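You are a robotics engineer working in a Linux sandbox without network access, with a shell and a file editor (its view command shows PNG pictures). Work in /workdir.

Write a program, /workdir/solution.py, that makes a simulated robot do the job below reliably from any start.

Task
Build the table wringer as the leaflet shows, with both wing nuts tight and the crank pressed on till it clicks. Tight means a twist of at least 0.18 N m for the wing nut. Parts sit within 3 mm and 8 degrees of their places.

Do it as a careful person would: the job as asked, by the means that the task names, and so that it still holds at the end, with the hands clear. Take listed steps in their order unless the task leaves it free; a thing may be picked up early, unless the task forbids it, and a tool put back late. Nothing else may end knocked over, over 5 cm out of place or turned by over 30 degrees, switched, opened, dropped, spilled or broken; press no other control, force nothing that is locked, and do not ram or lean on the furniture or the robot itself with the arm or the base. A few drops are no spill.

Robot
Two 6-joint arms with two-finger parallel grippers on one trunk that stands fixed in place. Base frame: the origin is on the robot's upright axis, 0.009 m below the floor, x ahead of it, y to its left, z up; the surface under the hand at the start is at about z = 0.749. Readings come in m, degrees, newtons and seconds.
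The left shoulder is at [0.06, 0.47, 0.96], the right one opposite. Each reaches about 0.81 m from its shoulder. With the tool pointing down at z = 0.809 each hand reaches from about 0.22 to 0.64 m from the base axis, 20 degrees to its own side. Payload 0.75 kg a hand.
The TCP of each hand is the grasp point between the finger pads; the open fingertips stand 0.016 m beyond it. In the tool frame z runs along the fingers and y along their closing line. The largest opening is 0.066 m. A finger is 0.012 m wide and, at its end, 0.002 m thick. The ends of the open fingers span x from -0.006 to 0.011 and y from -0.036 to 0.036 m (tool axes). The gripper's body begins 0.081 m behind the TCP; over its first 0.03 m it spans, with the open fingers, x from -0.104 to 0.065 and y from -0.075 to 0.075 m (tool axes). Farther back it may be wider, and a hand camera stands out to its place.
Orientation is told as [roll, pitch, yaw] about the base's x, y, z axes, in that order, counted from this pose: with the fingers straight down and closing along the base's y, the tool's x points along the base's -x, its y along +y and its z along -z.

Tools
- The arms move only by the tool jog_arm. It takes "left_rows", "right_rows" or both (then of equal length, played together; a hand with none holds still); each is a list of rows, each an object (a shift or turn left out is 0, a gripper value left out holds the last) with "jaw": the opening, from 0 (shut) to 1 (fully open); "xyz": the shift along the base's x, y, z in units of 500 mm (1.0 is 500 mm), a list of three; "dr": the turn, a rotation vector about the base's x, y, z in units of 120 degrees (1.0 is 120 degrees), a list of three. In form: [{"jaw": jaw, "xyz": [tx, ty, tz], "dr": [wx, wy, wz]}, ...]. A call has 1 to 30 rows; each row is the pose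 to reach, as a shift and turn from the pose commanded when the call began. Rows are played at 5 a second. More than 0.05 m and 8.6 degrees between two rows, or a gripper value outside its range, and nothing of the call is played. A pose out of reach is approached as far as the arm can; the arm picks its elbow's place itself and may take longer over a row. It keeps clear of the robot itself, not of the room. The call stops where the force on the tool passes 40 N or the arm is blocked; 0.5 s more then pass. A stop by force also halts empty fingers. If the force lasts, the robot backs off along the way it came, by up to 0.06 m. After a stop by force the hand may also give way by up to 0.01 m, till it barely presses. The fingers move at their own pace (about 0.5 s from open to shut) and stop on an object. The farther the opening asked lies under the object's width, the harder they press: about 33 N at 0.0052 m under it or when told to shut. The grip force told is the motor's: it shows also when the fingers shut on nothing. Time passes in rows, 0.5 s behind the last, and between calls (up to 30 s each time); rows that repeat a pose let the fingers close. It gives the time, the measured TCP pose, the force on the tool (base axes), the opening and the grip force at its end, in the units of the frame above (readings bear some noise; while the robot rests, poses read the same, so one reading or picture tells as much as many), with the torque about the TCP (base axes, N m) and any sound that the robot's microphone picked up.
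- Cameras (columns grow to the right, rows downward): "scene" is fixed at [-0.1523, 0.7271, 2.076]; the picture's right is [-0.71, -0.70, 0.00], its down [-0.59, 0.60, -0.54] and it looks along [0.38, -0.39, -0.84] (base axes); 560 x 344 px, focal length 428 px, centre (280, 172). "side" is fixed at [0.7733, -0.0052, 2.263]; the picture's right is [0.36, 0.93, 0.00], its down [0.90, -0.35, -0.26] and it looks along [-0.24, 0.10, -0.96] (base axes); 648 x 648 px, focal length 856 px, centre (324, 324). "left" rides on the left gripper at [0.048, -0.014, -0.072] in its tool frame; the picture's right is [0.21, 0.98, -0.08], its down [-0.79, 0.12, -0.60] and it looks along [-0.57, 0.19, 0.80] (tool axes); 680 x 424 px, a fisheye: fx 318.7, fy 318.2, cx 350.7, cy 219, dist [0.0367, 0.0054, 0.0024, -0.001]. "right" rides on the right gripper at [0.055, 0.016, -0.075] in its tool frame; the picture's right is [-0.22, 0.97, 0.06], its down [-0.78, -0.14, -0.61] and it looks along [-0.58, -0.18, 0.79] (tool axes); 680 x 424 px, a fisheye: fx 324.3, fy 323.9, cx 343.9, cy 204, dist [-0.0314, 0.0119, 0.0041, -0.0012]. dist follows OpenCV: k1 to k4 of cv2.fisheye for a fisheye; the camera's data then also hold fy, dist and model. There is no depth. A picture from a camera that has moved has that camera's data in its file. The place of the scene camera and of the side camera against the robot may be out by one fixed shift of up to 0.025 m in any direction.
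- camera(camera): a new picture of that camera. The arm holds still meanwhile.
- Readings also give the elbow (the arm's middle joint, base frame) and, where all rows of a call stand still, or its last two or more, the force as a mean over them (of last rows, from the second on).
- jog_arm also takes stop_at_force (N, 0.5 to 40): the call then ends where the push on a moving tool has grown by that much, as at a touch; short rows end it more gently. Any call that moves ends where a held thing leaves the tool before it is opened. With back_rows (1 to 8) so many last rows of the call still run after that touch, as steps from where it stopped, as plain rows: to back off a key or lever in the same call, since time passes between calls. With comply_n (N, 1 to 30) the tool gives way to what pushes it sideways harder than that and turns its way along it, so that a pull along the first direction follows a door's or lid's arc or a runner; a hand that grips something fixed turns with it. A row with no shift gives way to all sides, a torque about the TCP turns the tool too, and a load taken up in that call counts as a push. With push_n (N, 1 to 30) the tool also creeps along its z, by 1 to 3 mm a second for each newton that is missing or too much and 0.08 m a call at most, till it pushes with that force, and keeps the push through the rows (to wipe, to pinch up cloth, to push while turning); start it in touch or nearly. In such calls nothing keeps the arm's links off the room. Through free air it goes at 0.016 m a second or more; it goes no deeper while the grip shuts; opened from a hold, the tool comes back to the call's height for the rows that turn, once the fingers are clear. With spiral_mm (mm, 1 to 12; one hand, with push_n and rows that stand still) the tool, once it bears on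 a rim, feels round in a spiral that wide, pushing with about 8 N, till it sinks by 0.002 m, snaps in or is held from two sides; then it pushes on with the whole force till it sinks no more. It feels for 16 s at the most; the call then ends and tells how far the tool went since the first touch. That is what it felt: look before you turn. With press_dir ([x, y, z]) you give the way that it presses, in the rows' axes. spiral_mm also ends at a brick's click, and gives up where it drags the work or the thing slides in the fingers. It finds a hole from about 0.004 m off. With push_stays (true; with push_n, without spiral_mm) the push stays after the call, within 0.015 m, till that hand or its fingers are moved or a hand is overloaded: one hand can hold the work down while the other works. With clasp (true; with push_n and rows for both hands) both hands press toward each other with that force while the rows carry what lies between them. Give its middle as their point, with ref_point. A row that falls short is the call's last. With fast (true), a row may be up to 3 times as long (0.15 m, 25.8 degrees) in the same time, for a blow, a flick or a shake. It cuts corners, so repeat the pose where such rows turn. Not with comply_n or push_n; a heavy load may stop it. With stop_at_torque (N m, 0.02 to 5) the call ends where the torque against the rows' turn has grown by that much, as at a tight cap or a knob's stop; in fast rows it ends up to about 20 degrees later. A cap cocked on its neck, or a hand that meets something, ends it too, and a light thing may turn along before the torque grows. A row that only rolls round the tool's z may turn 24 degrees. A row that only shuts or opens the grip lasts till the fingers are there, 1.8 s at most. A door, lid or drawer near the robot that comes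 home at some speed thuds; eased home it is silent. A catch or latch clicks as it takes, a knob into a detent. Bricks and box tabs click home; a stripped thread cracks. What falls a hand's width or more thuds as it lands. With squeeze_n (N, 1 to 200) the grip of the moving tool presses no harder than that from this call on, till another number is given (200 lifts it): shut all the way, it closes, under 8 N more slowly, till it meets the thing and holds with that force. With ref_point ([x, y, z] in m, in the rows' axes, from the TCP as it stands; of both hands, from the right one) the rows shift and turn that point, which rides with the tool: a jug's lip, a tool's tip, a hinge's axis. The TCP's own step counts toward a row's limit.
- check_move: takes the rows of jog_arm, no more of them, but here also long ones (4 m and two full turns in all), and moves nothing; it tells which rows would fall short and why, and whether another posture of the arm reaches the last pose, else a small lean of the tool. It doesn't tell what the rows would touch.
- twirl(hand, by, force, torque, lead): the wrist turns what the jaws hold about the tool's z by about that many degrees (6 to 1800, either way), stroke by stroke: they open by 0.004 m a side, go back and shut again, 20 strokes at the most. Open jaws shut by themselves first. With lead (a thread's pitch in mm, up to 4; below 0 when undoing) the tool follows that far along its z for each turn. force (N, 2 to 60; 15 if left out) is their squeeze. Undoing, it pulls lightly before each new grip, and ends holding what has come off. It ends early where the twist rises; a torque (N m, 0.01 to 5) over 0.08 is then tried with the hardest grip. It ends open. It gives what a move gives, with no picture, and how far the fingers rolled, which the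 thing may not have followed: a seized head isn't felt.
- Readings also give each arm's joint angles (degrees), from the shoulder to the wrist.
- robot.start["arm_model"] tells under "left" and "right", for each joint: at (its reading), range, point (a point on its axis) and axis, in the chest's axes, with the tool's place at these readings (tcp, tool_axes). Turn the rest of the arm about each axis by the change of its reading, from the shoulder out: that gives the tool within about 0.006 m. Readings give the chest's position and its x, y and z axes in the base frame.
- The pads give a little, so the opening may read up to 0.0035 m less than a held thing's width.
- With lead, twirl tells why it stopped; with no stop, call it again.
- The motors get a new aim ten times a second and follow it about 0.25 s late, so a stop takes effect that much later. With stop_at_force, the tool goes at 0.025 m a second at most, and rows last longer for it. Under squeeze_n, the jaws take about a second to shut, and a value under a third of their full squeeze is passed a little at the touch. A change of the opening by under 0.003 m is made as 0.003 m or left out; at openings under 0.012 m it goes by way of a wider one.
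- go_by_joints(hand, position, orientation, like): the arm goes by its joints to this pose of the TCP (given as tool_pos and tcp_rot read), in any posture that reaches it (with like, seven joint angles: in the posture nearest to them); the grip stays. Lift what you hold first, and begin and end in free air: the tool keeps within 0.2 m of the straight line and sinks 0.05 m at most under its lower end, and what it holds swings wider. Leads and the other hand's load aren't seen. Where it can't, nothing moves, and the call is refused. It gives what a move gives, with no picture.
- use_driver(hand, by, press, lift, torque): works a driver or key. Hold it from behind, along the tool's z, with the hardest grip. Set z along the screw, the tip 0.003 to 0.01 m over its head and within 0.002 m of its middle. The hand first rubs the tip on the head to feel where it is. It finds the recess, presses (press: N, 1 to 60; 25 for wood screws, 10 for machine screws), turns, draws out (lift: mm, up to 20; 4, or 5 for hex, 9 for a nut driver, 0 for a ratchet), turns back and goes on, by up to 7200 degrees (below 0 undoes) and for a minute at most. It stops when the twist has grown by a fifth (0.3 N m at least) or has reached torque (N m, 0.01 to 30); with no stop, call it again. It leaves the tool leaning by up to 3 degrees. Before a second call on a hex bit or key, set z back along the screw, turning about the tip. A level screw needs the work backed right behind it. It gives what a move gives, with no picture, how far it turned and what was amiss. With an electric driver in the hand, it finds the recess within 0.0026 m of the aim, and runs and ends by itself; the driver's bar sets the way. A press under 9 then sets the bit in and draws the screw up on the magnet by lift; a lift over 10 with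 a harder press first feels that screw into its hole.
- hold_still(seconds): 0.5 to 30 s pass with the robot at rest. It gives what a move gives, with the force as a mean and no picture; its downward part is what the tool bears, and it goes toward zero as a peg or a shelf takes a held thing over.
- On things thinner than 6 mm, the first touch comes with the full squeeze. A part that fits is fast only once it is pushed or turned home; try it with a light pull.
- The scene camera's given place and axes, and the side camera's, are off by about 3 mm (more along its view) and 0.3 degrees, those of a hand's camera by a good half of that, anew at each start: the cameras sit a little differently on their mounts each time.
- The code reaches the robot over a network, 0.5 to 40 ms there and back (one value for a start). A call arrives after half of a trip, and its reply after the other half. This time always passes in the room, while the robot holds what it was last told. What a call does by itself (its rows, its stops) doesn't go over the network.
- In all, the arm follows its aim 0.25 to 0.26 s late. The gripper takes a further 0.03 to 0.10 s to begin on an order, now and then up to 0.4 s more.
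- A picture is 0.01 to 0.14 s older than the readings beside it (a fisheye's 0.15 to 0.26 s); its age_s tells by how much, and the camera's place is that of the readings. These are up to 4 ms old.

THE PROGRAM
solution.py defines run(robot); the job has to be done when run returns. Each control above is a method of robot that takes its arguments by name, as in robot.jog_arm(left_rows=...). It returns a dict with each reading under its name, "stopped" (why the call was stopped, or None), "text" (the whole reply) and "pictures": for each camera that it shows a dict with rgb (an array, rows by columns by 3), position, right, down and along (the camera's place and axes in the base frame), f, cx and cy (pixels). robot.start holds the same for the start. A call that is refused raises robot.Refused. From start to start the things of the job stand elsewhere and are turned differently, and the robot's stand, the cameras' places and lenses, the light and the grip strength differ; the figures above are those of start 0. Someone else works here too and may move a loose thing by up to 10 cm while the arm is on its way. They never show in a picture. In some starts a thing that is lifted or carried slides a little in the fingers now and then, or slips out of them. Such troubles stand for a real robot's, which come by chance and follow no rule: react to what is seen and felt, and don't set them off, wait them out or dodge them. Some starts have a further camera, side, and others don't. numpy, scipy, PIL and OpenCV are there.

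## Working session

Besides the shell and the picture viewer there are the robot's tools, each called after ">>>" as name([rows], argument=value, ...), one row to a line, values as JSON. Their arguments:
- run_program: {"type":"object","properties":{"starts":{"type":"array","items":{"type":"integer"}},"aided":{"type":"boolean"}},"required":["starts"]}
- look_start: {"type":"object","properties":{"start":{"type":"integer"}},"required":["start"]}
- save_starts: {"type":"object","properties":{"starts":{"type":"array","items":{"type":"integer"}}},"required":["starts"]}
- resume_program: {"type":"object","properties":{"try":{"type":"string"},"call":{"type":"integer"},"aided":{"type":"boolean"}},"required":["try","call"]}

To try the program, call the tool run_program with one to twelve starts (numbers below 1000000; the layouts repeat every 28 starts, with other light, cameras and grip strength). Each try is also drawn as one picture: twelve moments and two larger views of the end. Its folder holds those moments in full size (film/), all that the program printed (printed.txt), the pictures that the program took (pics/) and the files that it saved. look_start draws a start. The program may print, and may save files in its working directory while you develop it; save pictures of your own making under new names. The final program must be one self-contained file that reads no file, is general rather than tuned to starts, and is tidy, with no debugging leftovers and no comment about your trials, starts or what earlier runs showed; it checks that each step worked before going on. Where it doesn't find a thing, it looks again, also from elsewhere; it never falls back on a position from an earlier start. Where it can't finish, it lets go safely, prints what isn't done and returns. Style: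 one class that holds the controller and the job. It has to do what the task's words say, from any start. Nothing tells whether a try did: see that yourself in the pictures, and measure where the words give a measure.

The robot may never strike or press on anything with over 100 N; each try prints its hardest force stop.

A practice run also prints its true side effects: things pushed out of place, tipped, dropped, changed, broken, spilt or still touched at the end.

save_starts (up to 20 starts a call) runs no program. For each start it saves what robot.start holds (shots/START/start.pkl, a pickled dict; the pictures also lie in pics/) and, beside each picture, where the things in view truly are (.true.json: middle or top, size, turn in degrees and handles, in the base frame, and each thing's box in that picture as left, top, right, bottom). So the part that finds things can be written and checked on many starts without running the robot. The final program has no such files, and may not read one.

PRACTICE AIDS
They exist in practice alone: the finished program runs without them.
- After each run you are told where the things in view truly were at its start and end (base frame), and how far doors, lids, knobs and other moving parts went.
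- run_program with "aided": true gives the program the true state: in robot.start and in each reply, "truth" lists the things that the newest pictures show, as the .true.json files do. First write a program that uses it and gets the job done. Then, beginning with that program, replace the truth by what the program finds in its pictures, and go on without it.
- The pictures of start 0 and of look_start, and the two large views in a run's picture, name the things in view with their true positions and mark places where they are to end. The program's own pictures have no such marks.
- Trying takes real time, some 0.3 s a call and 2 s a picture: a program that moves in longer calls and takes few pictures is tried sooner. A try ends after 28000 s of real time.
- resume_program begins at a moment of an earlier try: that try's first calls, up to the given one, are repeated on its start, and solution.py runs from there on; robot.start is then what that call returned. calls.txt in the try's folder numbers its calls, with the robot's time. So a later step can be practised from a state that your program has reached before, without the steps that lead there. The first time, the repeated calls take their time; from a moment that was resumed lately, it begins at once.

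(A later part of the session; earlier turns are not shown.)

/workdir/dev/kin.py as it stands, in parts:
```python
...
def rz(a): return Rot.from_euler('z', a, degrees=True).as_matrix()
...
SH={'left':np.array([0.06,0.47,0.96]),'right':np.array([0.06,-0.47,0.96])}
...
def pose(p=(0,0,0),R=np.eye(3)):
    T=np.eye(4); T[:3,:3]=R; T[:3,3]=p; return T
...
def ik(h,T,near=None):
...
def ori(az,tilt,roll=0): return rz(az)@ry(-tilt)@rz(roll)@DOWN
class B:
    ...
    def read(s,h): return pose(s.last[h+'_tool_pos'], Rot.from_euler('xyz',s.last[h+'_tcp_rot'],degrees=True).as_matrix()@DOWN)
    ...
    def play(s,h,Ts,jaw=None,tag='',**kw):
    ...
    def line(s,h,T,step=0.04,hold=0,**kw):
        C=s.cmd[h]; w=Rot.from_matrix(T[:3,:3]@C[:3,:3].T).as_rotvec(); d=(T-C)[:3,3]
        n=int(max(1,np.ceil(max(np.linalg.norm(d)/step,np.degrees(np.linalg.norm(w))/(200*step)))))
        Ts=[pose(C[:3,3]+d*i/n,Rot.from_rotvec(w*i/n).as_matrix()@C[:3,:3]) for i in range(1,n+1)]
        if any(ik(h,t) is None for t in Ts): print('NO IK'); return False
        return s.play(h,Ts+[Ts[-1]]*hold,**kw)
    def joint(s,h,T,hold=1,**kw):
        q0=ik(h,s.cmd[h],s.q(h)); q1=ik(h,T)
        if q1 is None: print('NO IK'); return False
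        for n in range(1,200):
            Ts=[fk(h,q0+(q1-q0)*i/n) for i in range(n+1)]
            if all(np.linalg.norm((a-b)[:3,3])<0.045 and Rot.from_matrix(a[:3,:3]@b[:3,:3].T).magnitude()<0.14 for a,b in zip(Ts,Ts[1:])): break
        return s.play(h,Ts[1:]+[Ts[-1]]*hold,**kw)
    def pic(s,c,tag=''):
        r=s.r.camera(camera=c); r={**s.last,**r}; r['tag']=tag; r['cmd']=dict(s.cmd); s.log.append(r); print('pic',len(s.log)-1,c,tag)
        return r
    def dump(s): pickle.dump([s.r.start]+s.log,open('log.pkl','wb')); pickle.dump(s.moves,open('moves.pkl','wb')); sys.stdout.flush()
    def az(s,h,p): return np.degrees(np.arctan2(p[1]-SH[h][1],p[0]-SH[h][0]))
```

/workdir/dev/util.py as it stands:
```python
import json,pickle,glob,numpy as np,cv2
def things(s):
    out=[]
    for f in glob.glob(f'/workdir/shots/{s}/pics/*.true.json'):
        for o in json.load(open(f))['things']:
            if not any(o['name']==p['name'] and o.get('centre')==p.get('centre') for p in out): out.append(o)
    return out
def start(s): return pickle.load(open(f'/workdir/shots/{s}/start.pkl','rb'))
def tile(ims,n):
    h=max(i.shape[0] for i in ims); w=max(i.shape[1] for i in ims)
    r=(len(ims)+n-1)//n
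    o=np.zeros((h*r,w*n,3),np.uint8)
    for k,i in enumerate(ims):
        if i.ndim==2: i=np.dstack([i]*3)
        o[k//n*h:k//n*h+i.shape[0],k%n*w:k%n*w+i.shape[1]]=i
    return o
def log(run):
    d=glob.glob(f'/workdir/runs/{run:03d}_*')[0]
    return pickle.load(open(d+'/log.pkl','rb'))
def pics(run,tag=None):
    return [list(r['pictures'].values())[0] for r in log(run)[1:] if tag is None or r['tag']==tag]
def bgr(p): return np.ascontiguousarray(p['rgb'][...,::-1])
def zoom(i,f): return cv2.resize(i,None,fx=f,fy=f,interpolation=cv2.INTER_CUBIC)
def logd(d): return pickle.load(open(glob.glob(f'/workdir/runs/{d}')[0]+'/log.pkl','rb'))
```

View /workdir/dev/a.png

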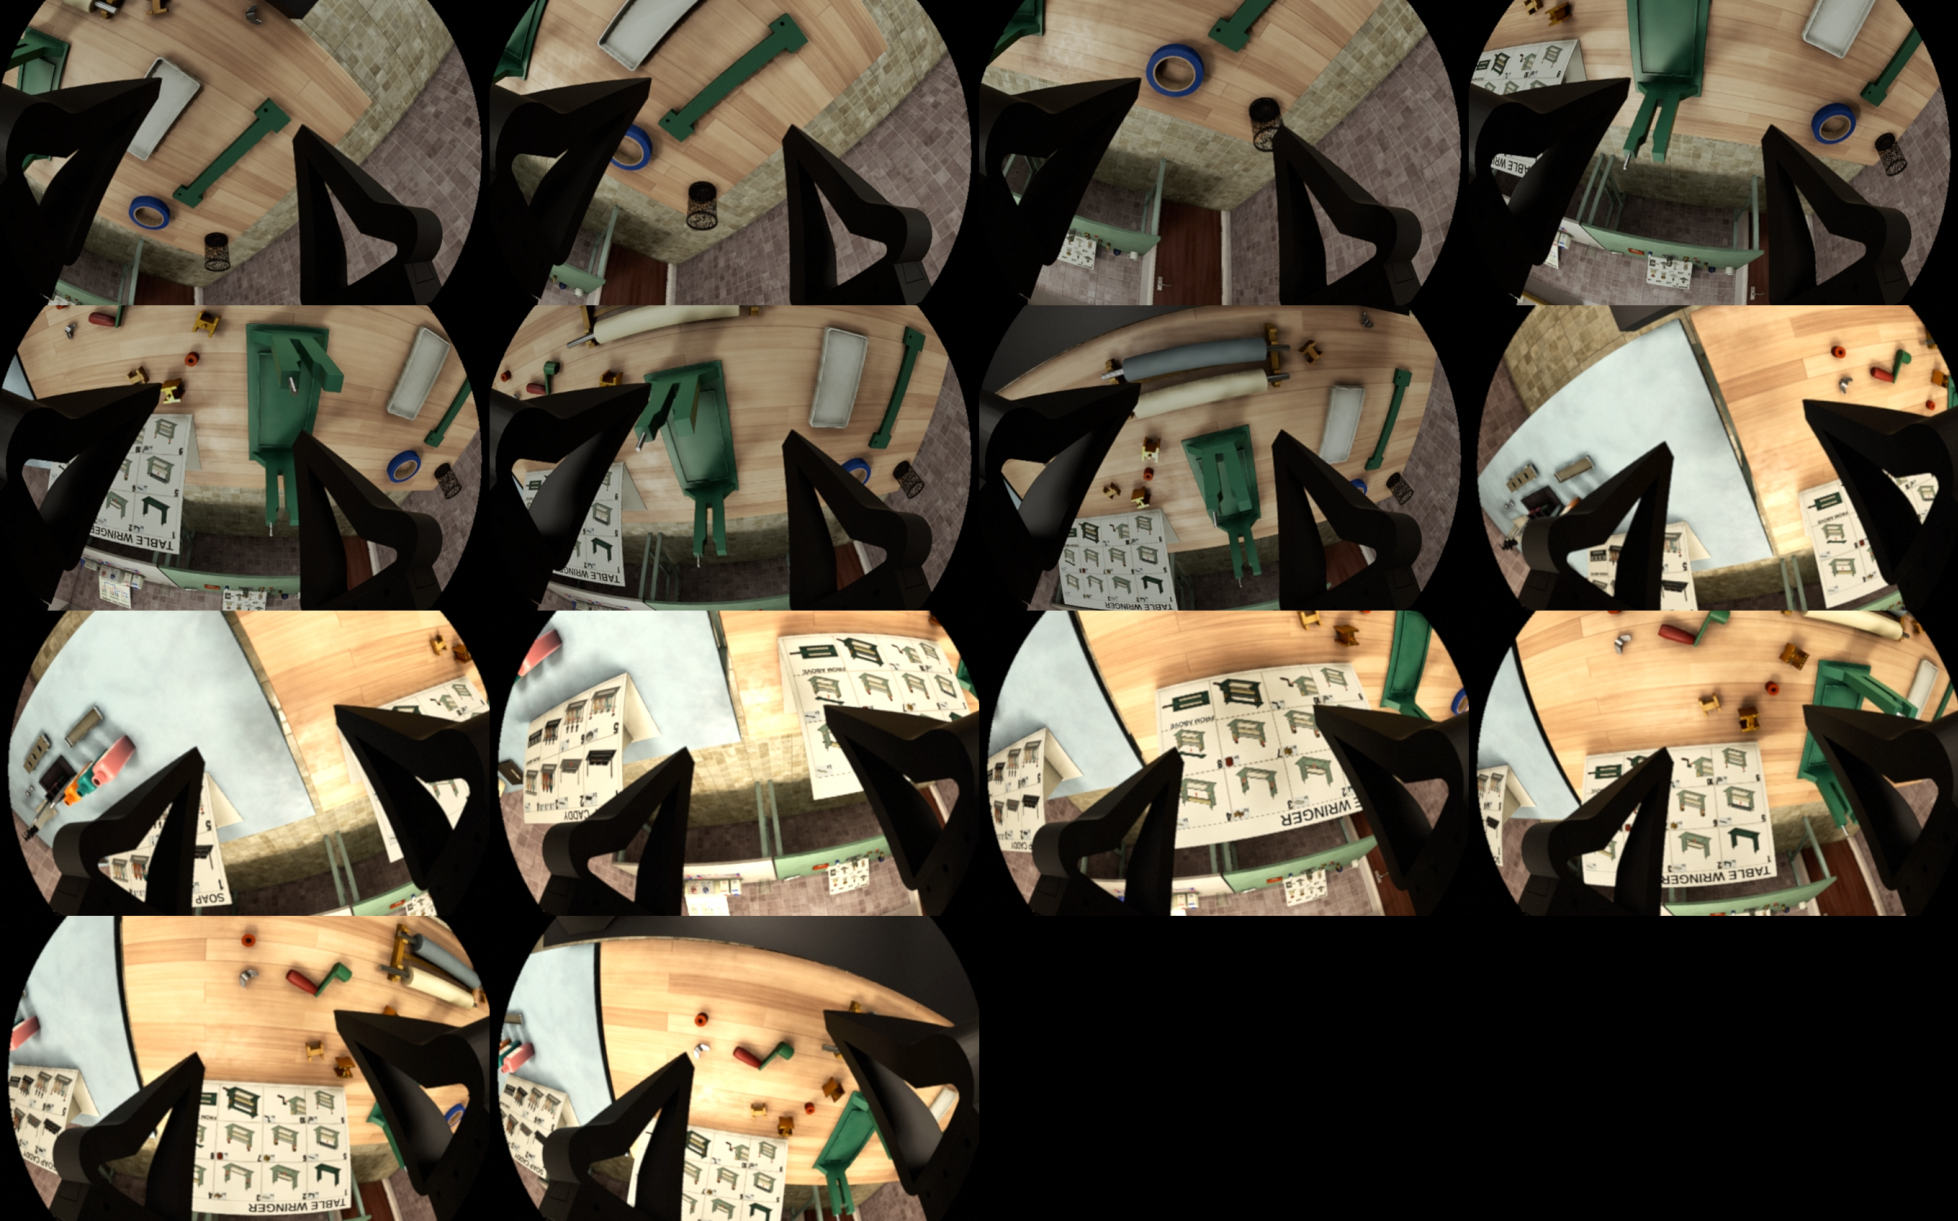

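View /workdir/start0/pics/000_side.png

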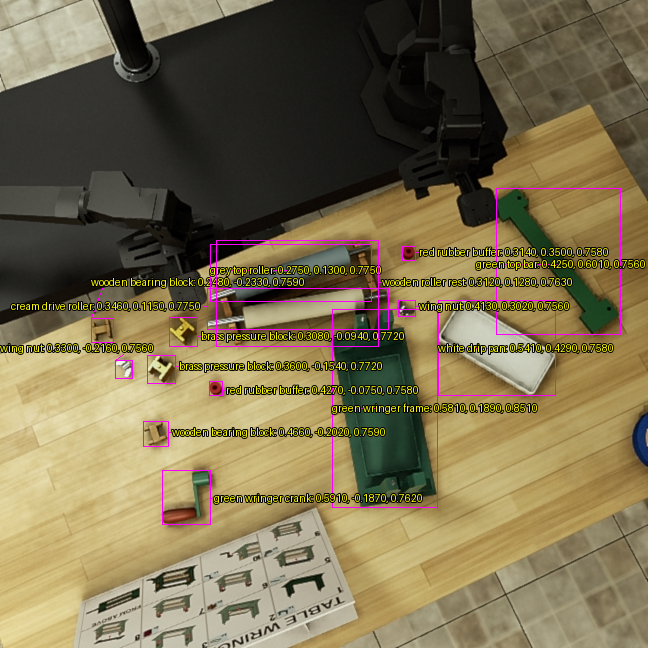

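```bash
cd /workdir && ls runs/007_start13 && tail -n 45 runs/007_start13/solution.py 2>/dev/null; cut -c1-220 runs/007_start13/out.txt | head -30; python - <<'E'
import sys; sys.path.insert(0,'dev')
from util import *
for s in range(28):
    t=things(s); f=[o for o in t if 'frame' in o['name']][0]; r=[o for o in t if 'rest' in o['name']][0]
    g=lambda n:[o for o in t if n in o['name']][0]
    c=lambda o:'(%.2f,%.2f,%4d)'%(o['centre'][0],o['centre'][1],o['yaw'])
    print(s,'frame',c(f),'rest',c(r),'pan',c(g('drip')),'bar',c(g('top bar')),'crank',c(g('crank')),'k %.2f'%(f['size'][2]/.206))
E
```

```text
calls.txt
film
film.png
log.pkl
moves.pkl
out.txt
pics
printed.txt
solution.py
            if s.last['stopped']: s.cmd[h]=s.read(h); return False
        return True
    def line(s,h,T,step=0.04,hold=0,**kw):
        C=s.cmd[h]; w=Rot.from_matrix(T[:3,:3]@C[:3,:3].T).as_rotvec(); d=(T-C)[:3,3]
        n=int(max(1,np.ceil(max(np.linalg.norm(d)/step,np.degrees(np.linalg.norm(w))/(200*step)))))
        Ts=[pose(C[:3,3]+d*i/n,Rot.from_rotvec(w*i/n).as_matrix()@C[:3,:3]) for i in range(1,n+1)]
        if any(ik(h,t) is None for t in Ts): print('NO IK'); return False
        return s.play(h,Ts+[Ts[-1]]*hold,**kw)
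    def joint(s,h,T,hold=1,**kw):
        q0=ik(h,s.cmd[h],s.q(h)); q1=ik(h,T)
        if q1 is None: print('NO IK'); return False
        for n in range(1,200):
            Ts=[fk(h,q0+(q1-q0)*i/n) for i in range(n+1)]
            if all(np.linalg.norm((a-b)[:3,3])<0.045 and Rot.from_matrix(a[:3,:3]@b[:3,:3].T).magnitude()<0.14 for a,b in zip(Ts,Ts[1:])): break
        return s.play(h,Ts[1:]+[Ts[-1]]*hold,**kw)
    def pic(s,c,tag=''):
        r=s.r.camera(camera=c); r={**s.last,**r}; r['tag']=tag; r['cmd']=dict(s.cmd); s.log.append(r); print('pic',len(s.log)-1,c,tag)
        return r
    def dump(s): pickle.dump([s.r.start]+s.log,open('log.pkl','wb')); pickle.dump(s.moves,open('moves.pkl','wb')); sys.stdout.flush()
    def az(s,h,p): return np.degrees(np.arctan2(p[1]-SH[h][1],p[0]-SH[h][0]))
def run(robot):
    b=B(robot); h='left'
    def fr(): return [o for o in b.last['truth'] if 'frame' in o['name']][0]
    o=fr(); k=o['size'][0]/0.31; Z=o['foot_top_z'][0]
    b.joint('right',pose([0.3,-0.4,1.08],ori(0,0)))
    F=pose([*o['centre'][:2],Z],rz(o['yaw']))
    g=(F@[-0.135*k,-0.02*k,0.135*k,1])[:3]
    R=ori(o['yaw']-90,0)
    b.joint(h,pose(g+[0,0,0.14],R)); b.pic(h); b.line(h,pose(g,R),step=0.02); b.pic(h)
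    b.play(h,[b.cmd[h]]*2,jaw=0,tag='grip')
    def ramp(d,n,tag):
        T0=b.cmd[h].copy(); p0=b.read(h)[:3,3]; c0=np.array(fr()['centre'])
        for i in range(1,n+1):
            T=T0.copy(); T[:3,3]+=np.array(d)*i*1e-3
            ok=b.play(h,[T]*3); o=fr()
            print('>>',tag,i,np.round((b.read(h)[:3,3]-p0)*1e3,1),b.last[h+'_ft_force'],b.last[h+'_width'],o['centre'],o['yaw'],o['foot_top_z'][1],ok)
            if not ok or np.linalg.norm(o['centre']-c0)>0.008: break
        T=T0.copy(); T[:3,3]=(pose([*o['centre'][:2],Z],rz(o['yaw']))@[-0.135*k,-0.02*k,0.135*k,1])[:3]
        b.line(h,T,step=0.01)
    ramp([0,0,8],10,'lift')
    ramp([-6,0,0],12,'pull')
    ramp([-6,0,4],12,'pullup')
    ramp([0,15,2],12,'lat')
    b.play(h,[b.cmd[h]]*2,jaw=1); T=b.cmd[h].copy(); T[2,3]+=0.12; b.line(h,T)
    b.dump()
 r t 3.0 p [ 0.3004 -0.3995  1.0853] err [0.4 0.5 5.3] dq [-0.36  0.24 -1.23  0.6   1.09 -0.46] F [3.6, 1.8, 2.1] M [-0.09, 0.12, 0.0] w 0.0661 0.1 q [ 15.9 -20.3 105.9   0.6  94.5  15.8] None []
 l t 5.9 p [0.5383 0.324  1.0265] err [-1.3 -1.5 -1.7] dq [ 0.17  1.13 -1.67 -0.8   2.03 -0.23] F [-8.1, 3.1, -3.5] M [-0.04, -0.13, -0.02] w 0.0661 0.0 q [-16.6  31.6  50.3  -0.8  99.6  69. ] None []
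pic 0 left 
 l t 7.9 p [0.5389 0.3243 0.8917] err [-0.7 -1.2  3.5] dq [ 0.17  0.36 -1.31 -0.8   1.86  0.27] F [0.6, -0.1, 1.9] M [-0.01, 0.11, 0.02] w 0.0661 0.0 q [-16.6  33.7  72.8  -0.8  74.4  69.5] None []
pic 1 left 
grip l t 9.3 p [0.5407 0.3247 0.8905] err [ 1.1 -0.8  2.3] dq [ 0.27  0.46 -1.31 -0.9   1.36  0.37] F [-2.2, -0.4, -0.1] M [-0.02, -0.6, 0.05] w 0.0207 33.4 q [-16.5  33.8  72.8  -0.9  73.9  69.6] None []
 l t 10.4 p [0.5404 0.3247 0.8908] err [ 0.8 -0.8 -5.4] dq [ 0.27  0.95 -0.67 -0.9   0.32  0.37] F [4.3, -2.4, -10.1] M [-0.01, -0.56, 0.01] w 0.0207 32.5 q [-16.5  33.8  72.7  -0.9  74.1  69.6] None []
>> lift 1 [-0.3  0.   0.3] [4.3, -2.4, -10.1] 0.0207 [0.678, 0.356, 0.855] 4.0 0.962 True
 l t 11.6 p [0.5378 0.3283 0.8915] err [ -1.8   2.8 -12.7] dq [ 0.57  1.51 -0.08 -0.8   0.37  1.17] F [2.7, 0.1, -17.8] M [-0.14, -0.53, -0.11] w 0.0209 32.8 q [-16.2  33.9  72.5  -0.8  75.4  70.4] None []
>> lift 2 [-2.9  3.6  1. ] [2.7, 0.1, -17.8] 0.0209 [0.676, 0.358, 0.855] 3.0 0.962 True
 l t 12.7 p [0.5355 0.334  0.8919] err [ -4.1   8.5 -20.3] dq [ 0.97  2.13  0.27 -0.5   0.7   2.17] F [-3.2, 2.2, -22.5] M [-0.17, -0.55, -0.22] w 0.0211 33.0 q [-15.8  34.1  72.   -0.5  77.   71.4] None []
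>> lift 3 [-5.2  9.3  1.4] [-3.2, 2.2, -22.5] 0.0211 [0.674, 0.361, 0.856] 2.0 0.963 True
 l t 13.9 p [0.5367 0.335  0.8969] err [ -2.9   9.5 -23.3] dq [ 1.07  2.52  0.27 -0.3   0.61  2.17] F [0.4, 4.0, -25.4] M [-0.12, -0.55, -0.28] w 0.0211 33.3 q [-15.7  34.1  71.1  -0.3  78.2  71.4] None []
>> lift 4 [-4.  10.3  6.4] [0.4, 4.0, -25.4] 0.0211 [0.675, 0.362, 0.858] 2.0 0.967 True
 l t 15.0 p [0.5363 0.3359 0.9012] err [ -3.3  10.4 -27. ] dq [ 1.17  2.88  0.32 -0.2   0.5   2.17] F [2.3, 1.3, -25.8] M [-0.11, -0.57, -0.24] w 0.0209 33.0 q [-15.6  34.1  70.2  -0.2  79.4  71.4] None []
>> lift 5 [-4.4 11.2 10.7] [2.3, 1.3, -25.8] 0.0209 [0.674, 0.362, 0.86] 1.0 0.972 True
 l t 16.6 p [0.5326 0.3353 0.8921] err [-1.6 -3.5  3.9] dq [-0.13  0.31 -1.37 -0.7   2.06  1.17] F [2.5, -1.1, 9.6] M [0.11, -0.07, -0.11] w 0.0209 33.1 q [-15.6  31.9  75.8  -0.7  73.3  71.7] None []
 l t 17.7 p [0.5322 0.3354 0.8921] err [ 4.  -3.4  3.9] dq [ 0.06  0.82 -2.09 -0.7   1.56  1.66] F [10.1, -3.6, 8.0] M [0.06, 0.08, -0.23] w 0.0207 33.2 q [-15.6  31.3  77.   -0.7  72.   72. ] None []
>> pull 1 [-0.4  0.1  0. ] [10.1, -3.6, 8.0] 0.0207 [0.671, 0.361, 0.855] 2.0 0.962 True
 l t 18.9 p [0.5318 0.3353 0.8921] err [ 9.6 -3.5  3.9] dq [ 0.25  1.01 -2.66 -0.8   0.74  2.05] F [21.3, -6.2, 4.8] M [-0.01, 0.29, -0.31] w 0.0207 33.5 q [-15.6  30.4  78.3  -0.8  70.4  72.2] None []
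>> pull 2 [-0.8  0.   0. ] [21.3, -6.2, 4.8] 0.0207 [0.671, 0.361, 0.855] 2.0 0.962 True
 l t 20.0 p [0.5295 0.3358 0.8919] err [13.3 -3.   3.7] dq [ 0.45  1.19 -2.68 -0.8  -0.11  2.35] F [29.9, -6.9, 1.3] M [-0.05, 0.23, -0.29] w 0.0209 33.3 q [-15.6  29.5  80.1  -0.8  68.8  72.3] None []
>> pull 3 [-3.1  0.5 -0.2] [29.9, -6.9, 1.3] 0.0209 [0.669, 0.361, 0.855] 1.0 0.962 True
 l t 21.1 p [0.524  0.3378 0.8916] err [13.8 -1.   3.4] dq [ 0.65  1.14 -2.56 -0.7  -0.28  2.85] F [30.5, -6.4, 0.6] M [-0.08, 0.03, -0.36] w 0.0209 33.0 q [-15.6  28.4  82.   -0.7  67.9  72.6] None []
>> pull 4 [-8.6  2.5 -0.5] [30.5, -6.4, 0.6] 0.0209 [0.664, 0.362, 0.855] 1.0 0.962 True
 l t 22.3 p [0.5183 0.3394 0.8914] err [14.1  0.6  3.2] dq [ 0.76  1.18 -2.6  -0.6  -0.28  3.16] F [30.3, -5.4, -0.2] M [-0.01, 0.04, -0.4] w 0.0209 32.8 q [-15.7  27.4  83.7  -0.6  67.2  72.7] None []
>> pull 5 [-14.3   4.1  -0.7] [30.3, -5.4, -0.2] 0.0209 [0.659, 0.362, 0.855] 0.0 0.962 True
 l t 23.2 p [0.5186 0.3397 0.8915] err [-0.2 -1.5  3.3] dq [ 0.08 -0.06 -0.7  -0.6   0.95  2.48] F [-0.2, 1.3, 1.0] M [0.08, -0.51, -0.37] w 0.0209 33.2 q [-15.6  28.6  81.5  -0.6  70.1  72.8] None []
 l t 24.4 p [0.5184 0.3397 0.8915] err [ 5.6 -1.5 -0.7] dq [ 0.28  1.29 -1.96 -0.6   0.97  2.68] F [17.9, -4.0, 2.1] M [0.01, 0.06, -0.43] w 0.0209 33.1 q [-15.6  28.6  81.7  -0.6  70.   72.8] None []
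>> pullup 1 [-0.2  0.   0. ] [17.9, -4.0, 2.1] 0.0209 [0.658, 0.362, 0.855] 0.0 0.962 True
0 frame (0.58,0.19, 168) rest (0.31,0.13, -92) pan (0.54,0.43,  36) bar (0.42,0.60,  13) crank (0.59,-0.19, -12) k 1.00
1 frame (0.62,0.17, 155) rest (0.36,0.12, -96) pan (0.48,0.39, -11) bar (0.65,0.54,   3) crank (0.49,-0.21, -12) k 1.02
2 frame (0.46,-0.11, -76) rest (0.28,-0.08, -91) pan (0.58,0.22,  19) bar (0.43,0.43,   8) crank (0.44,-0.41,  16) k 0.94
3 frame (0.60,0.20,-176) rest (0.29,0.17, -88) pan (0.47,0.50,  -5) bar (0.49,0.69, 173) crank (0.38,-0.13, -25) k 1.08
4 frame (0.67,0.38,  38) rest (0.36,0.32, -97) pan (0.52,0.60,   7) bar (0.41,0.74,   7) crank (0.42,-0.02,   4) k 1.03
5 frame (0.54,0.22, -68) rest (0.31,0.11, -91) pan (0.33,0.41, -55) bar (0.57,0.47,-157) crank (0.47,-0.21,   6) k 0.93
6 frame (0.47,0.09,-102) rest (0.29,0.05, -92) pan (0.45,0.33,  -1) bar (0.39,0.55,  17) crank (0.51,-0.30,  22) k 1.04
7 frame (0.49,0.04,  76) rest (0.32,0.03, -94) pan (0.46,0.31,  -5) bar (0.54,0.56,  96) crank (0.46,-0.24, -18) k 0.94
8 frame (0.53,0.02,-109) rest (0.35,-0.10, -87) pan (0.60,0.27,-171) bar (0.60,0.52,  -2) crank (0.46,-0.37,  18) k 0.94
9 frame (0.53,-0.02, -72) rest (0.33,0.11, -85) pan (0.51,0.29,  62) bar (0.46,0.45,  15) crank (0.49,-0.28,  11) k 1.07
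10 frame (0.58,-0.00,  36) rest (0.32,-0.06,-106) pan (0.52,0.20,-179) bar (0.51,0.35, -16) crank (0.47,-0.36, -21) k 1.01
11 frame (0.52,-0.03, -92) rest (0.33,0.02, -94) pan (0.44,0.30,  28) bar (0.44,0.44,-174) crank (0.50,-0.37, -19) k 1.03
12 frame (0.57,0.27,  93) rest (0.41,0.28, -87) pan (0.64,0.56,   8) bar (0.63,0.68,  20) crank (0.49,-0.02,  18) k 1.00
13 frame (0.68,0.36,   4) rest (0.35,0.39, -96) pan (0.53,0.62, -15) bar (0.58,0.84, -77) crank (0.52,0.03,   5) k 1.04
14 frame (0.56,0.17,  73) rest (0.35,0.17, -96) pan (0.51,0.42,   1) bar (0.58,0.57, -20) crank (0.50,-0.13, -31) k 1.08
15 frame (0.57,0.01,  97) rest (0.41,-0.09, -87) pan (0.52,0.28,   8) bar (0.52,0.49, 150) crank (0.63,-0.30,  -6) k 0.93
16 frame (0.58,-0.03, -99) rest (0.34,-0.02,-106) pan (0.47,0.21,   9) bar (0.56,0.37, -11) crank (0.45,-0.36,  -2) k 1.05
17 frame (0.47,0.17, -79) rest (0.30,0.19, -94) pan (0.48,0.40, 175) bar (0.65,0.64,  63) crank (0.53,-0.15,  39) k 0.95
18 frame (0.49,0.28, -97) rest (0.29,0.33, -95) pan (0.48,0.57,-168) bar (0.55,0.72, -11) crank (0.38,0.04,   9) k 1.07
19 frame (0.56,0.13, -44) rest (0.30,0.02, -82) pan (0.42,0.36,  -7) bar (0.38,0.51,  22) crank (0.58,-0.29,  -7) k 0.99
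20 frame (0.62,0.07, -78) rest (0.44,0.07, -93) pan (0.61,0.30,-162) bar (0.75,0.50, -87) crank (0.61,-0.32,  16) k 0.94
21 frame (0.58,0.15, 174) rest (0.32,0.11, -95) pan (0.46,0.33,  -5) bar (0.42,0.56, -31) crank (0.46,-0.28,   7) k 0.98
22 frame (0.50,0.04, -96) rest (0.32,0.12,-107) pan (0.50,0.39,   2) bar (0.37,0.55,-171) crank (0.53,-0.18,  30) k 0.99
23 frame (0.59,0.21,-176) rest (0.34,0.15, -93) pan (0.53,0.41, -10) bar (0.46,0.55,   0) crank (0.54,-0.16, -19) k 1.04
24 frame (0.48,-0.09,-113) rest (0.29,0.01, -97) pan (0.56,0.18,  -3) bar (0.60,0.48,  24) crank (0.51,-0.37,   1) k 1.07
25 frame (0.51,0.02, -83) rest (0.35,0.05, -86) pan (0.52,0.33,-118) bar (0.71,0.39,-105) crank (0.57,-0.35,  -5) k 0.95
26 frame (0.51,0.09, -91) rest (0.33,0.04, -82) pan (0.38,0.34,  -5) bar (0.44,0.46, -10) crank (0.49,-0.31,   5) k 1.06
27 frame (0.54,-0.07,  72) rest (0.37,-0.00, -87) pan (0.61,0.23,  95) bar (0.56,0.54,-172) crank (0.47,-0.36,  -8) k 0.99
```

```bash
cd /workdir && cat dev/kin.py - > solution.py <<'E'
def run(robot):
    b=B(robot); h='left'
    def g(n): return [o for o in b.last['truth'] if n in o['name']][0]
    o=g('frame'); k=o['size'][2]/0.206; Z=o['foot_top_z'][0]
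    T0={n:g(n) for n in ('drip','top bar','rest','cream','grey top')}
    def look(h,p,d,az,tilt,roll,tag):
        R=ori(az,tilt,roll); cam=np.array([.05,0,-.074]); ax=np.array([-0.40,0,0.916])
        T=pose(np.array(p)-R@(cam+ax*d),R)
        if ik(h,T) is None or T[2,3]<Z+.07: print('skip',tag); return
        U=T.copy(); U[2,3]=max(U[2,3],b.cmd[h][2,3])
        if b.joint(h,T): b.pic(h,tag)
    def up(h):
        T=b.cmd[h].copy(); a=b.az(h,T[:3,3]); b.joint(h,pose(SH[h]*[1,1,0]+rz(a)@[.3,0,1.08],ori(a,0)))
    b.joint('right',pose([0.3,-0.4,1.08],ori(0,0)))
    if o['centre'][0]>0.66:
        F=pose([*o['centre'][:2],Z],rz(o['yaw']))
        gp=(F@[-0.135*k,-0.02*k,0.135*k,1])[:3]
        R=ori(o['yaw']-90,0)
        b.joint(h,pose(gp+[0,0,0.14],R)); b.pic(h); b.line(h,pose(gp,R),step=0.02); b.pic(h)
        b.play(h,[b.cmd[h]]*2,jaw=0,tag='grip')
        for i in range(1,26):
            o=g('frame'); T=pose(gp+[0,-.012*i,.016],ori(o['yaw']-90+3,0))
            if ik(h,T) is None: break
            ok=b.line(h,T,step=.01); o=g('frame')
            print('>>',i,np.round((b.read(h)[:3,3]-gp)*1e3,1),b.last[h+'_ft_force'],b.last[h+'_width'],o['centre'],o['yaw'],o['foot_top_z'][1],ok)
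            if not ok: break
        b.line(h,b.read(h),step=.01); b.pic(h)
        b.play(h,[b.cmd[h]]*2,jaw=1); T=b.cmd[h].copy(); T[2,3]+=0.10; b.line(h,T)
    elif o['centre'][1]>0.2:
        up(h)
        for w in (1,.75,.5,.25,0):
            b.play(h,[b.cmd[h]]*2,jaw=w); b.pic(h,'jaw')
        b.play(h,[b.cmd[h]]*2,jaw=1)
        for n,tag in (('drip','pan'),('top bar','bar')):
            p=T0[n]['centre']; a=b.az(h,p)
            for d,tilt,roll in ((.4,0,0),(.3,0,0),(.22,0,0),(.25,-20,0),(.25,15,0),(.3,0,60),(.25,0,90),(.4,0,0),(.38,0,-60),(.38,0,-90)):
                look(h,p,d,a,tilt,roll,tag)
            up(h)
        for e in (0,1,-1):
            p=np.array(T0['rest']['centre'])+rz(T0['rest']['yaw'])@[e*.13,0,0]; a=b.az(h,p)
            for d,tilt,roll in ((.38,-20,0),(.25,-20,0),(.25,-20,30),(.25,0,0),(.38,0,-60),(.38,0,60),(.38,0,120)):
                look(h,p,d,a,tilt,roll,'rest')
            up(h)
    else:
        h='right'; o=g('leaflet'); print(o)
        for w in (1,.75,.5,.25,0):
            b.play(h,[b.cmd[h]]*2,jaw=w); b.pic(h,'jaw')
        b.play(h,[b.cmd[h]]*2,jaw=1)
        c=np.array(o['centre'])
        for dy in (-.17,-.06,.06,.17):
            for dz,dx in ((-.09,-.065),(0,-.03)):
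                p=c+[dx,dy,dz]; look(h,p,.17,b.az(h,p),38,0,'leaf')
        up(h)
    b.dump()
E
python -c "
import sys; sys.path.insert(0,'dev')
from util import *
print([o for o in things(2) if 'leaf' in o['name']])"
```

```text
[{'name': 'wringer leaflet', 'centre': [0.712, -0.369, 0.871], 'size': [0.441, 0.202, 0.279], 'yaw': -90.0, 'tilt': 0, 'foot_top_z': [0.732, 1.011], 'box': [432, 150, 648, 478]}]
```

>>> run_program(starts=[13,18,2], aided=true)

```text
start 13: the program ran to its end; ended at 28 s after 25 calls; force stops 0; side effects: the hand isn't clear of wringer frame; picture: runs/009_start13/film.png
truly, at the start (base frame, m): green wringer frame middle [0.678, 0.356, 0.855], turned 4.0 degrees; white drip pan middle [0.529, 0.62, 0.758], turned -15.0 degrees; wooden bearing block middle [0.569, 0.228, 0.759], turned 38.0 degrees; wooden bearing block middle [0.38, 0.072, 0.759], turned -30.0 degrees; brass pressure block middle [0.361, -0.003, 0.772], turned 83.0 degrees; brass pressure block middle [0.509, 0.108, 0.772], turned 151.0 degrees; red rubber buffer middle [0.527, -0.093, 0.758], turned 90.0 degrees; red rubber buffer middle [0.392, 0.778, 0.758], turned 158.0 degrees; cream drive roller middle [0.305, 0.369, 0.772], turned -4.0 degrees; grey top roller middle [0.383, 0.374, 0.775], turned -6.0 degrees; green top bar middle [0.583, 0.836, 0.756], turned -77.0 degrees; wing nut middle [0.363, 0.702, 0.756], turned 65.0 degrees; wing nut middle [0.485, -0.121, 0.756], turned 84.0 degrees; green wringer crank middle [0.521, 0.028, 0.762], turned 5.0 degrees; wooden roller rest middle [0.347, 0.39, 0.763], turned -96.0 degrees; wringer leaflet middle [0.726, -0.073, 0.879], turned -90.0 degrees
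truly, at the end (base frame, m): green wringer frame middle [0.673, 0.289, 0.855], turned 30.0 degrees; white drip pan middle [0.529, 0.62, 0.758], turned -15.0 degrees; wooden bearing block middle [0.6, 0.145, 0.759], turned 30.0 degrees; wooden bearing block middle [0.38, 0.072, 0.759], turned -30.0 degrees; brass pressure block middle [0.361, -0.003, 0.772], turned 83.0 degrees; brass pressure block middle [0.509, 0.108, 0.772], turned 151.0 degrees; red rubber buffer middle [0.527, -0.093, 0.758], turned 90.0 degrees; red rubber buffer middle [0.392, 0.778, 0.758], turned 158.0 degrees; cream drive roller middle [0.305, 0.369, 0.772], turned -4.0 degrees; grey top roller middle [0.383, 0.374, 0.775], turned -6.0 degrees; green top bar middle [0.583, 0.836, 0.756], turned -77.0 degrees; wing nut middle [0.363, 0.702, 0.756], turned 65.0 degrees; wing nut middle [0.485, -0.121, 0.756], turned 84.0 degrees; green wringer crank middle [0.521, 0.028, 0.762], turned 5.0 degrees; wringer leaflet middle [0.726, -0.073, 0.879], turned -90.0 degrees; wooden roller rest middle [0.347, 0.39, 0.763], turned -96.0 degrees

start 18: the program ran to its end; ended at 109 s after 96 calls; force stops 0; side effects: none; picture: runs/009_start18/film.png
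truly, at the start (base frame, m): green wringer frame middle [0.494, 0.28, 0.851], turned -97.0 degrees; white drip pan middle [0.484, 0.575, 0.75], turned -168.0 degrees; wooden bearing block middle [0.274, 0.091, 0.751], turned 131.0 degrees; wooden bearing block middle [0.405, -0.104, 0.751], turned 22.0 degrees; brass pressure block middle [0.24, -0.049, 0.765], turned -94.0 degrees; brass pressure block middle [0.28, -0.129, 0.765], turned 94.0 degrees; red rubber buffer middle [0.471, 0.08, 0.751], turned -109.0 degrees; red rubber buffer middle [0.254, 0.687, 0.751], turned 79.0 degrees; cream drive roller middle [0.345, 0.321, 0.765], turned -32.0 degrees; grey top roller middle [0.251, 0.331, 0.768], turned 175.0 degrees; green top bar middle [0.553, 0.719, 0.748], turned -11.0 degrees; wing nut middle [0.366, 0.272, 0.748], turned 167.0 degrees; wing nut middle [0.25, 0.041, 0.748], turned -97.0 degrees; green wringer crank middle [0.383, 0.041, 0.755], turned 9.0 degrees; wooden roller rest middle [0.291, 0.327, 0.756], turned -95.0 degrees; wringer leaflet middle [0.68, 0.018, 0.879], turned -100.0 degrees
truly, at the end (base frame, m): green wringer frame middle [0.494, 0.28, 0.851], turned -97.0 degrees; white drip pan middle [0.484, 0.575, 0.75], turned -168.0 degrees; wooden bearing block middle [0.274, 0.091, 0.751], turned 131.0 degrees; wooden bearing block middle [0.405, -0.104, 0.751], turned 22.0 degrees; brass pressure block middle [0.24, -0.049, 0.765], turned -94.0 degrees; brass pressure block middle [0.28, -0.129, 0.765], turned 94.0 degrees; red rubber buffer middle [0.471, 0.08, 0.751], turned -109.0 degrees; red rubber buffer middle [0.254, 0.687, 0.751], turned 79.0 degrees; cream drive roller middle [0.345, 0.321, 0.765], turned -32.0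 degrees; grey top roller middle [0.251, 0.331, 0.768], turned 175.0 degrees; green top bar middle [0.553, 0.719, 0.748], turned -11.0 degrees; wing nut middle [0.366, 0.272, 0.748], turned 167.0 degrees; wing nut middle [0.25, 0.041, 0.748], turned -97.0 degrees; green wringer crank middle [0.383, 0.041, 0.755], turned 9.0 degrees; wooden roller rest middle [0.291, 0.327, 0.756], turned -95.0 degrees

start 2: the program crashed; ended at 1 s after 1 calls; force stops 0; side effects: none; picture: runs/009_start2/film.png
truly, at the start (base frame, m): green wringer frame middle [0.457, -0.109, 0.829], turned -76.0 degrees; white drip pan middle [0.577, 0.219, 0.74], turned 19.0 degrees; wooden bearing block middle [0.412, 0.203, 0.741], turned 35.0 degrees; wooden bearing block middle [0.418, -0.541, 0.741], turned 124.0 degrees; brass pressure block middle [0.27, -0.29, 0.753], turned 78.0 degrees; brass pressure block middle [0.28, -0.431, 0.753], turned -32.0 degrees; red rubber buffer middle [0.221, -0.329, 0.741], turned 53.0 degrees; red rubber buffer middle [0.262, -0.345, 0.741], turned 42.0 degrees; cream drive roller middle [0.309, -0.088, 0.756], turned -1.0 degrees; grey top roller middle [0.242, -0.076, 0.756], turned 179.0 degrees; green top bar middle [0.433, 0.426, 0.738], turned 8.0 degrees; wing nut middle [0.196, -0.398, 0.739], turned 93.0 degrees; wing nut middle [0.329, 0.353, 0.739], turned -30.0 degrees; green wringer crank middle [0.44, -0.409, 0.744], turned 16.0 degrees; wooden roller rest middle [0.277, -0.076, 0.745], turned -91.0 degrees; wringer leaflet middle [0.712, -0.369, 0.871], turned -90.0 degrees
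truly, at the end (base frame, m): green wringer frame middle [0.457, -0.109, 0.829], turned -76.0 degrees; white drip pan middle [0.577, 0.219, 0.74], turned 19.0 degrees; wooden bearing block middle [0.412, 0.203, 0.741], turned 35.0 degrees; wooden bearing block middle [0.418, -0.541, 0.741], turned 124.0 degrees; brass pressure block middle [0.27, -0.29, 0.753], turned 78.0 degrees; brass pressure block middle [0.28, -0.431, 0.753], turned -32.0 degrees; red rubber buffer middle [0.221, -0.329, 0.741], turned 53.0 degrees; red rubber buffer middle [0.262, -0.345, 0.741], turned 42.0 degrees; cream drive roller middle [0.309, -0.088, 0.756], turned -1.0 degrees; grey top roller middle [0.242, -0.076, 0.756], turned 179.0 degrees; green top bar middle [0.433, 0.426, 0.738], turned 8.0 degrees; wing nut middle [0.196, -0.398, 0.739], turned 93.0 degrees; wing nut middle [0.329, 0.353, 0.739], turned -30.0 degrees; green wringer crank middle [0.44, -0.409, 0.744], turned 16.0 degrees; wooden roller rest middle [0.277, -0.076, 0.745], turned -91.0 degrees
Traceback (most recent call last):
  File "solution.py", line 114, in run
    h='right'; o=g('leaflet'); print(o)
                 ~^^^^^^^^^^^
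  File "solution.py", line 72, in g
    def g(n): return [o for o in b.last['truth'] if n in o['name']][0]
                     ~~~~~~~~~~~~~~~~~~~~~~~~~~~~~~~~~~~~~~~~~~~~~~^^^
IndexError: list index out of range
```

```bash
cd /workdir && grep '>>' runs/009_start13/out.txt | awk 'NR%2==1'; tail -n 5 runs/009_start13/out.txt | cut -c1-200; cd dev; python - <<'E'
from util import *
L=logd('009_start18')
print([(i,r['tag']) for i,r in enumerate(L[1:],1)])
ims=[bgr(list(r['pictures'].values())[0]) for r in L[1:]]
cv2.imwrite('a.png',cv2.resize(tile(ims,7),None,fx=.41,fy=.41,interpolation=cv2.INTER_AREA))
print([o['centre'] for o in things(18) if 'nut' in o['name']])
E
```

```text
>> 1 [ 0.9 -1.   2.5] [5.3, 1.4, -17.2] 0.0211 [0.678, 0.356, 0.855] 4.0 0.962 True
>> 3 [ 1.4 -7.7  2.7] [-4.8, 8.4, -14.4] 0.0211 [0.677, 0.353, 0.855] 5.0 0.962 True
>> 5 [  3.3 -28.7   3. ] [-9.2, 9.9, -11.5] 0.0211 [0.676, 0.343, 0.855] 9.0 0.962 True
>> 7 [  5.7 -48.5   2.7] [-6.1, 11.9, -6.3] 0.0212 [0.675, 0.333, 0.855] 13.0 0.962 True
>> 9 [  9.6 -69.6   2.5] [-4.5, 11.8, -4.9] 0.0211 [0.673, 0.323, 0.855] 17.0 0.962 True
>> 11 [ 14.1 -89.6   2. ] [-6.6, 13.2, -11.1] 0.0211 [0.673, 0.313, 0.855] 21.0 0.962 True
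>> 13 [  19.6 -107.1    2. ] [-8.4, 16.9, -8.5] 0.0211 [0.672, 0.303, 0.855] 25.0 0.962 True
>> 15 [  26.1 -124.4    1.5] [2.4, 12.4, -3.4] 0.0212 [0.673, 0.294, 0.855] 28.0 0.962 True
>> 16 [  30.1 -134.4    1. ] [5.8, 11.5, 0.8] 0.0212 [0.673, 0.289, 0.855] 30.0 0.962 True
 l t 27.1 p [0.5694 0.1913 0.8893] err [-0.2  0.2  0.1] dq [ 0.2   0.37 -0.79 -0.41  0.6   1.03] F [-2.0, -0.2, 2.3] M [0.51, -0.41, -0.13] w 0.0211 32.9 q [-28.9  61.5  21.2   0.8  99.9  27.5] None [
pic 2 left 
 l t 28.4 p [0.5678 0.1913 0.886 ] err [-1.8  0.2 -3.2] dq [ 0.2   0.77 -0.89 -0.91  1.    0.13] F [-7.1, 3.5, -0.6] M [-0.07, -0.08, 0.0] w 0.0661 0.1 q [-28.9  61.9  21.1   0.3 100.3  26.6] None []
NO IK
[(1, 'jaw'), (2, 'jaw'), (3, 'jaw'), (4, 'jaw'), (5, 'jaw'), (6, 'pan'), (7, 'pan'), (8, 'pan'), (9, 'pan'), (10, 'pan'), (11, 'pan'), (12, 'pan'), (13, 'pan'), (14, 'pan'), (15, 'pan'), (16, 'bar'), (17, 'bar'), (18, 'bar'), (19, 'bar'), (20, 'bar'), (21, 'bar'), (22, 'bar'), (23, 'bar'), (24, 'rest'), (25, 'rest'), (26, 'rest'), (27, 'rest'), (28, 'rest'), (29, 'rest'), (30, 'rest'), (31, 'rest'), (32, 'rest'), (33, 'rest'), (34, 'rest'), (35, 'rest'), (36, 'rest'), (37, 'rest'), (38, 'rest'), (39, 'rest'), (40, 'rest'), (41, 'rest'), (42, 'rest'), (43, 'rest'), (44, 'rest')]
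[[0.366, 0.272, 0.748], [0.25, 0.041, 0.748]]
```

View /workdir/dev/a.png

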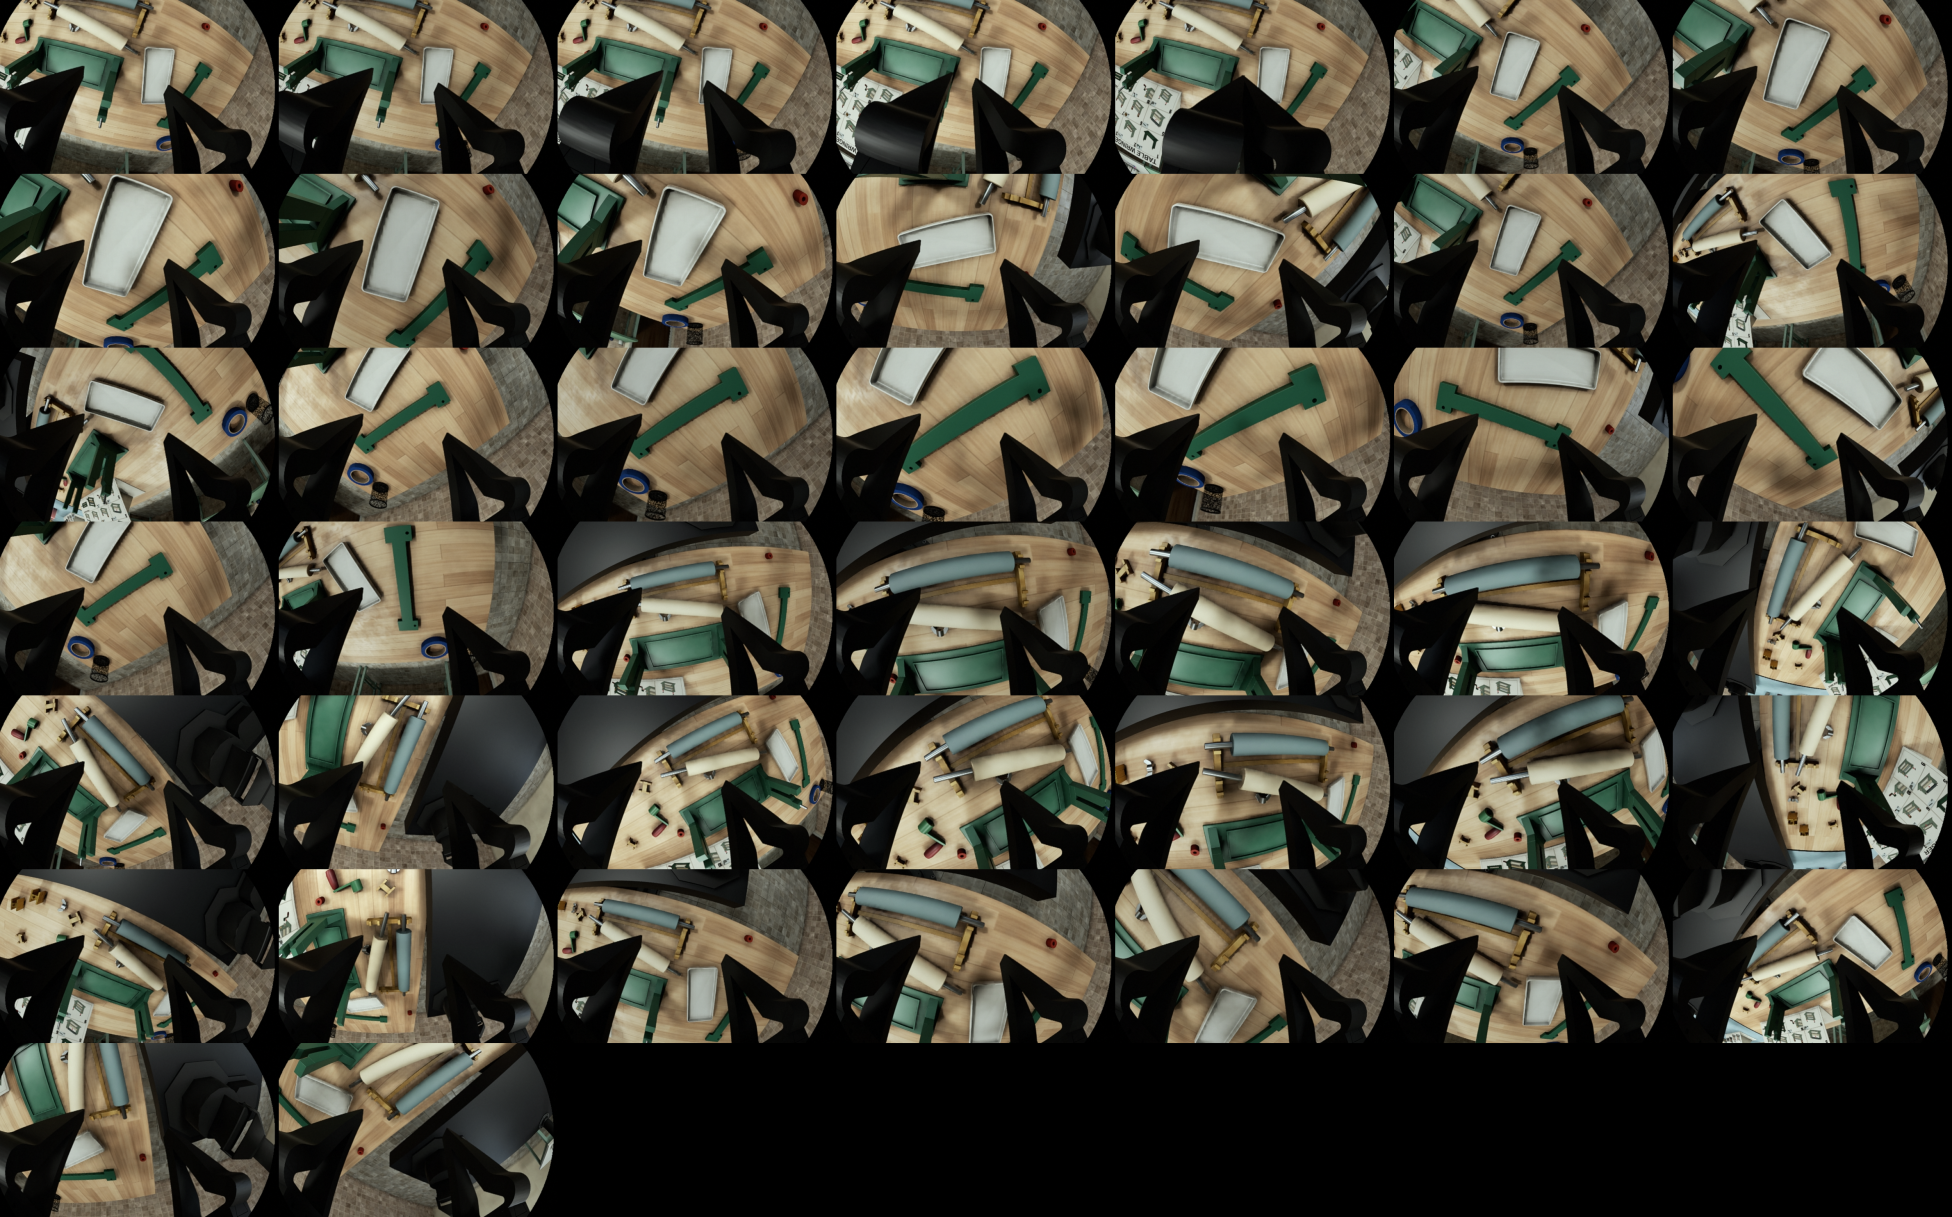

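```bash
cd /workdir/dev; python - <<'E'
from util import *
L=logd('009_start18')
im=lambda i:(255*(bgr(list(L[i]['pictures'].values())[0])/255.)**.7).astype(np.uint8)
cv2.imwrite('a.png',tile([zoom(im(8)[0:330,160:490],2),zoom(im(18)[0:330,200:530],2),zoom(im(40)[0:330,130:460],2),zoom(im(33)[30:360,150:480],2),zoom(im(21)[0:330,110:440],2),zoom(im(43)[0:330,150:480],2)],3))
for s in range(40):
    t=things(s); g=lambda n:[o for o in t if n in o['name']][0]
    r=g('rest'); k=g('frame')['size'][2]/.206; a=np.radians(r['yaw']); R=np.array([[np.cos(a),np.sin(a)],[-np.sin(a),np.cos(a)]])
    f=lambda o:np.round(np.r_[R@(np.array(o['centre'][:2])-r['centre'][:2]),o['centre'][2]-r['foot_top_z'][0]]/k*1e3).astype(int)
    print(s,f(g('cream')),f(g('grey top')),end=' | ')
E
```

```text
0 [12 35 26] [ -1 -37  26] | 1 [22 38 22] [ -1 -37  25] | 2 [12 34 25] [  1 -37  25] | 3 [12 38 26] [ -5 -25  26] | 4 [12 35 26] [  1 -37  26] | 5 [12 36 26] [  0 -36  26] | 6 [12 37 26] [ -1 -35  26] | 7 [13 34 26] [  0 -37  26] | 8 [ -1 -37  26] [11 36 26] | 9 [12 34 26] [  0 -36  26] | 10 [12 34 26] [ -1 -37  26] | 11 [ 4 25 26] [  0 -37  26] | 12 [12 35 26] [  0 -37  26] | 13 [ 24 -38  23] [12 36 26] | 14 [30 54 22] [ -5 -32  26] | 15 [11 35 26] [ -1 -38  26] | 16 [13 35 26] [  0 -38  26] | 17 [12 35 25] [ -1 -37  25] | 18 [ 1 51 22] [  0 -37  25] | 19 [  1 -37  25] [12 35 25] | 20 [ 3 46 26] [  1 -37  26] | 21 [  0 -36  25] [11 37 25] | 22 [12 34 25] [  6 -57  25] | 23 [12 34 26] [  0 -38  26] | 24 [13 36 26] [  0 -37  26] | 25 [  0 -37  25] [12 34 25] | 26 [ 11 -25  26] [11 34 26] | 27 [24 37 23] [  0 -38  26] | 28 [12 35 26] [ -1 -37  26] | 29 [22 38 22] [  0 -37  25] | 30 [12 34 25] [  1 -37  25] | 31 [12 38 26] [ -5 -25  26] | 32 [12 35 26] [  1 -37  26] | 33 [12 35 26] [  0 -38  26] |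 34 [12 37 26] [ -1 -35  26] | 35 [13 34 26] [  0 -37  26] | 36 [ -1 -37  26] [11 36 26] | 37 [12 34 26] [  0 -36  26] | 38 [12 34 26] [ -1 -37  26] | 39 [ 4 25 26] [  0 -37  26] | 
```

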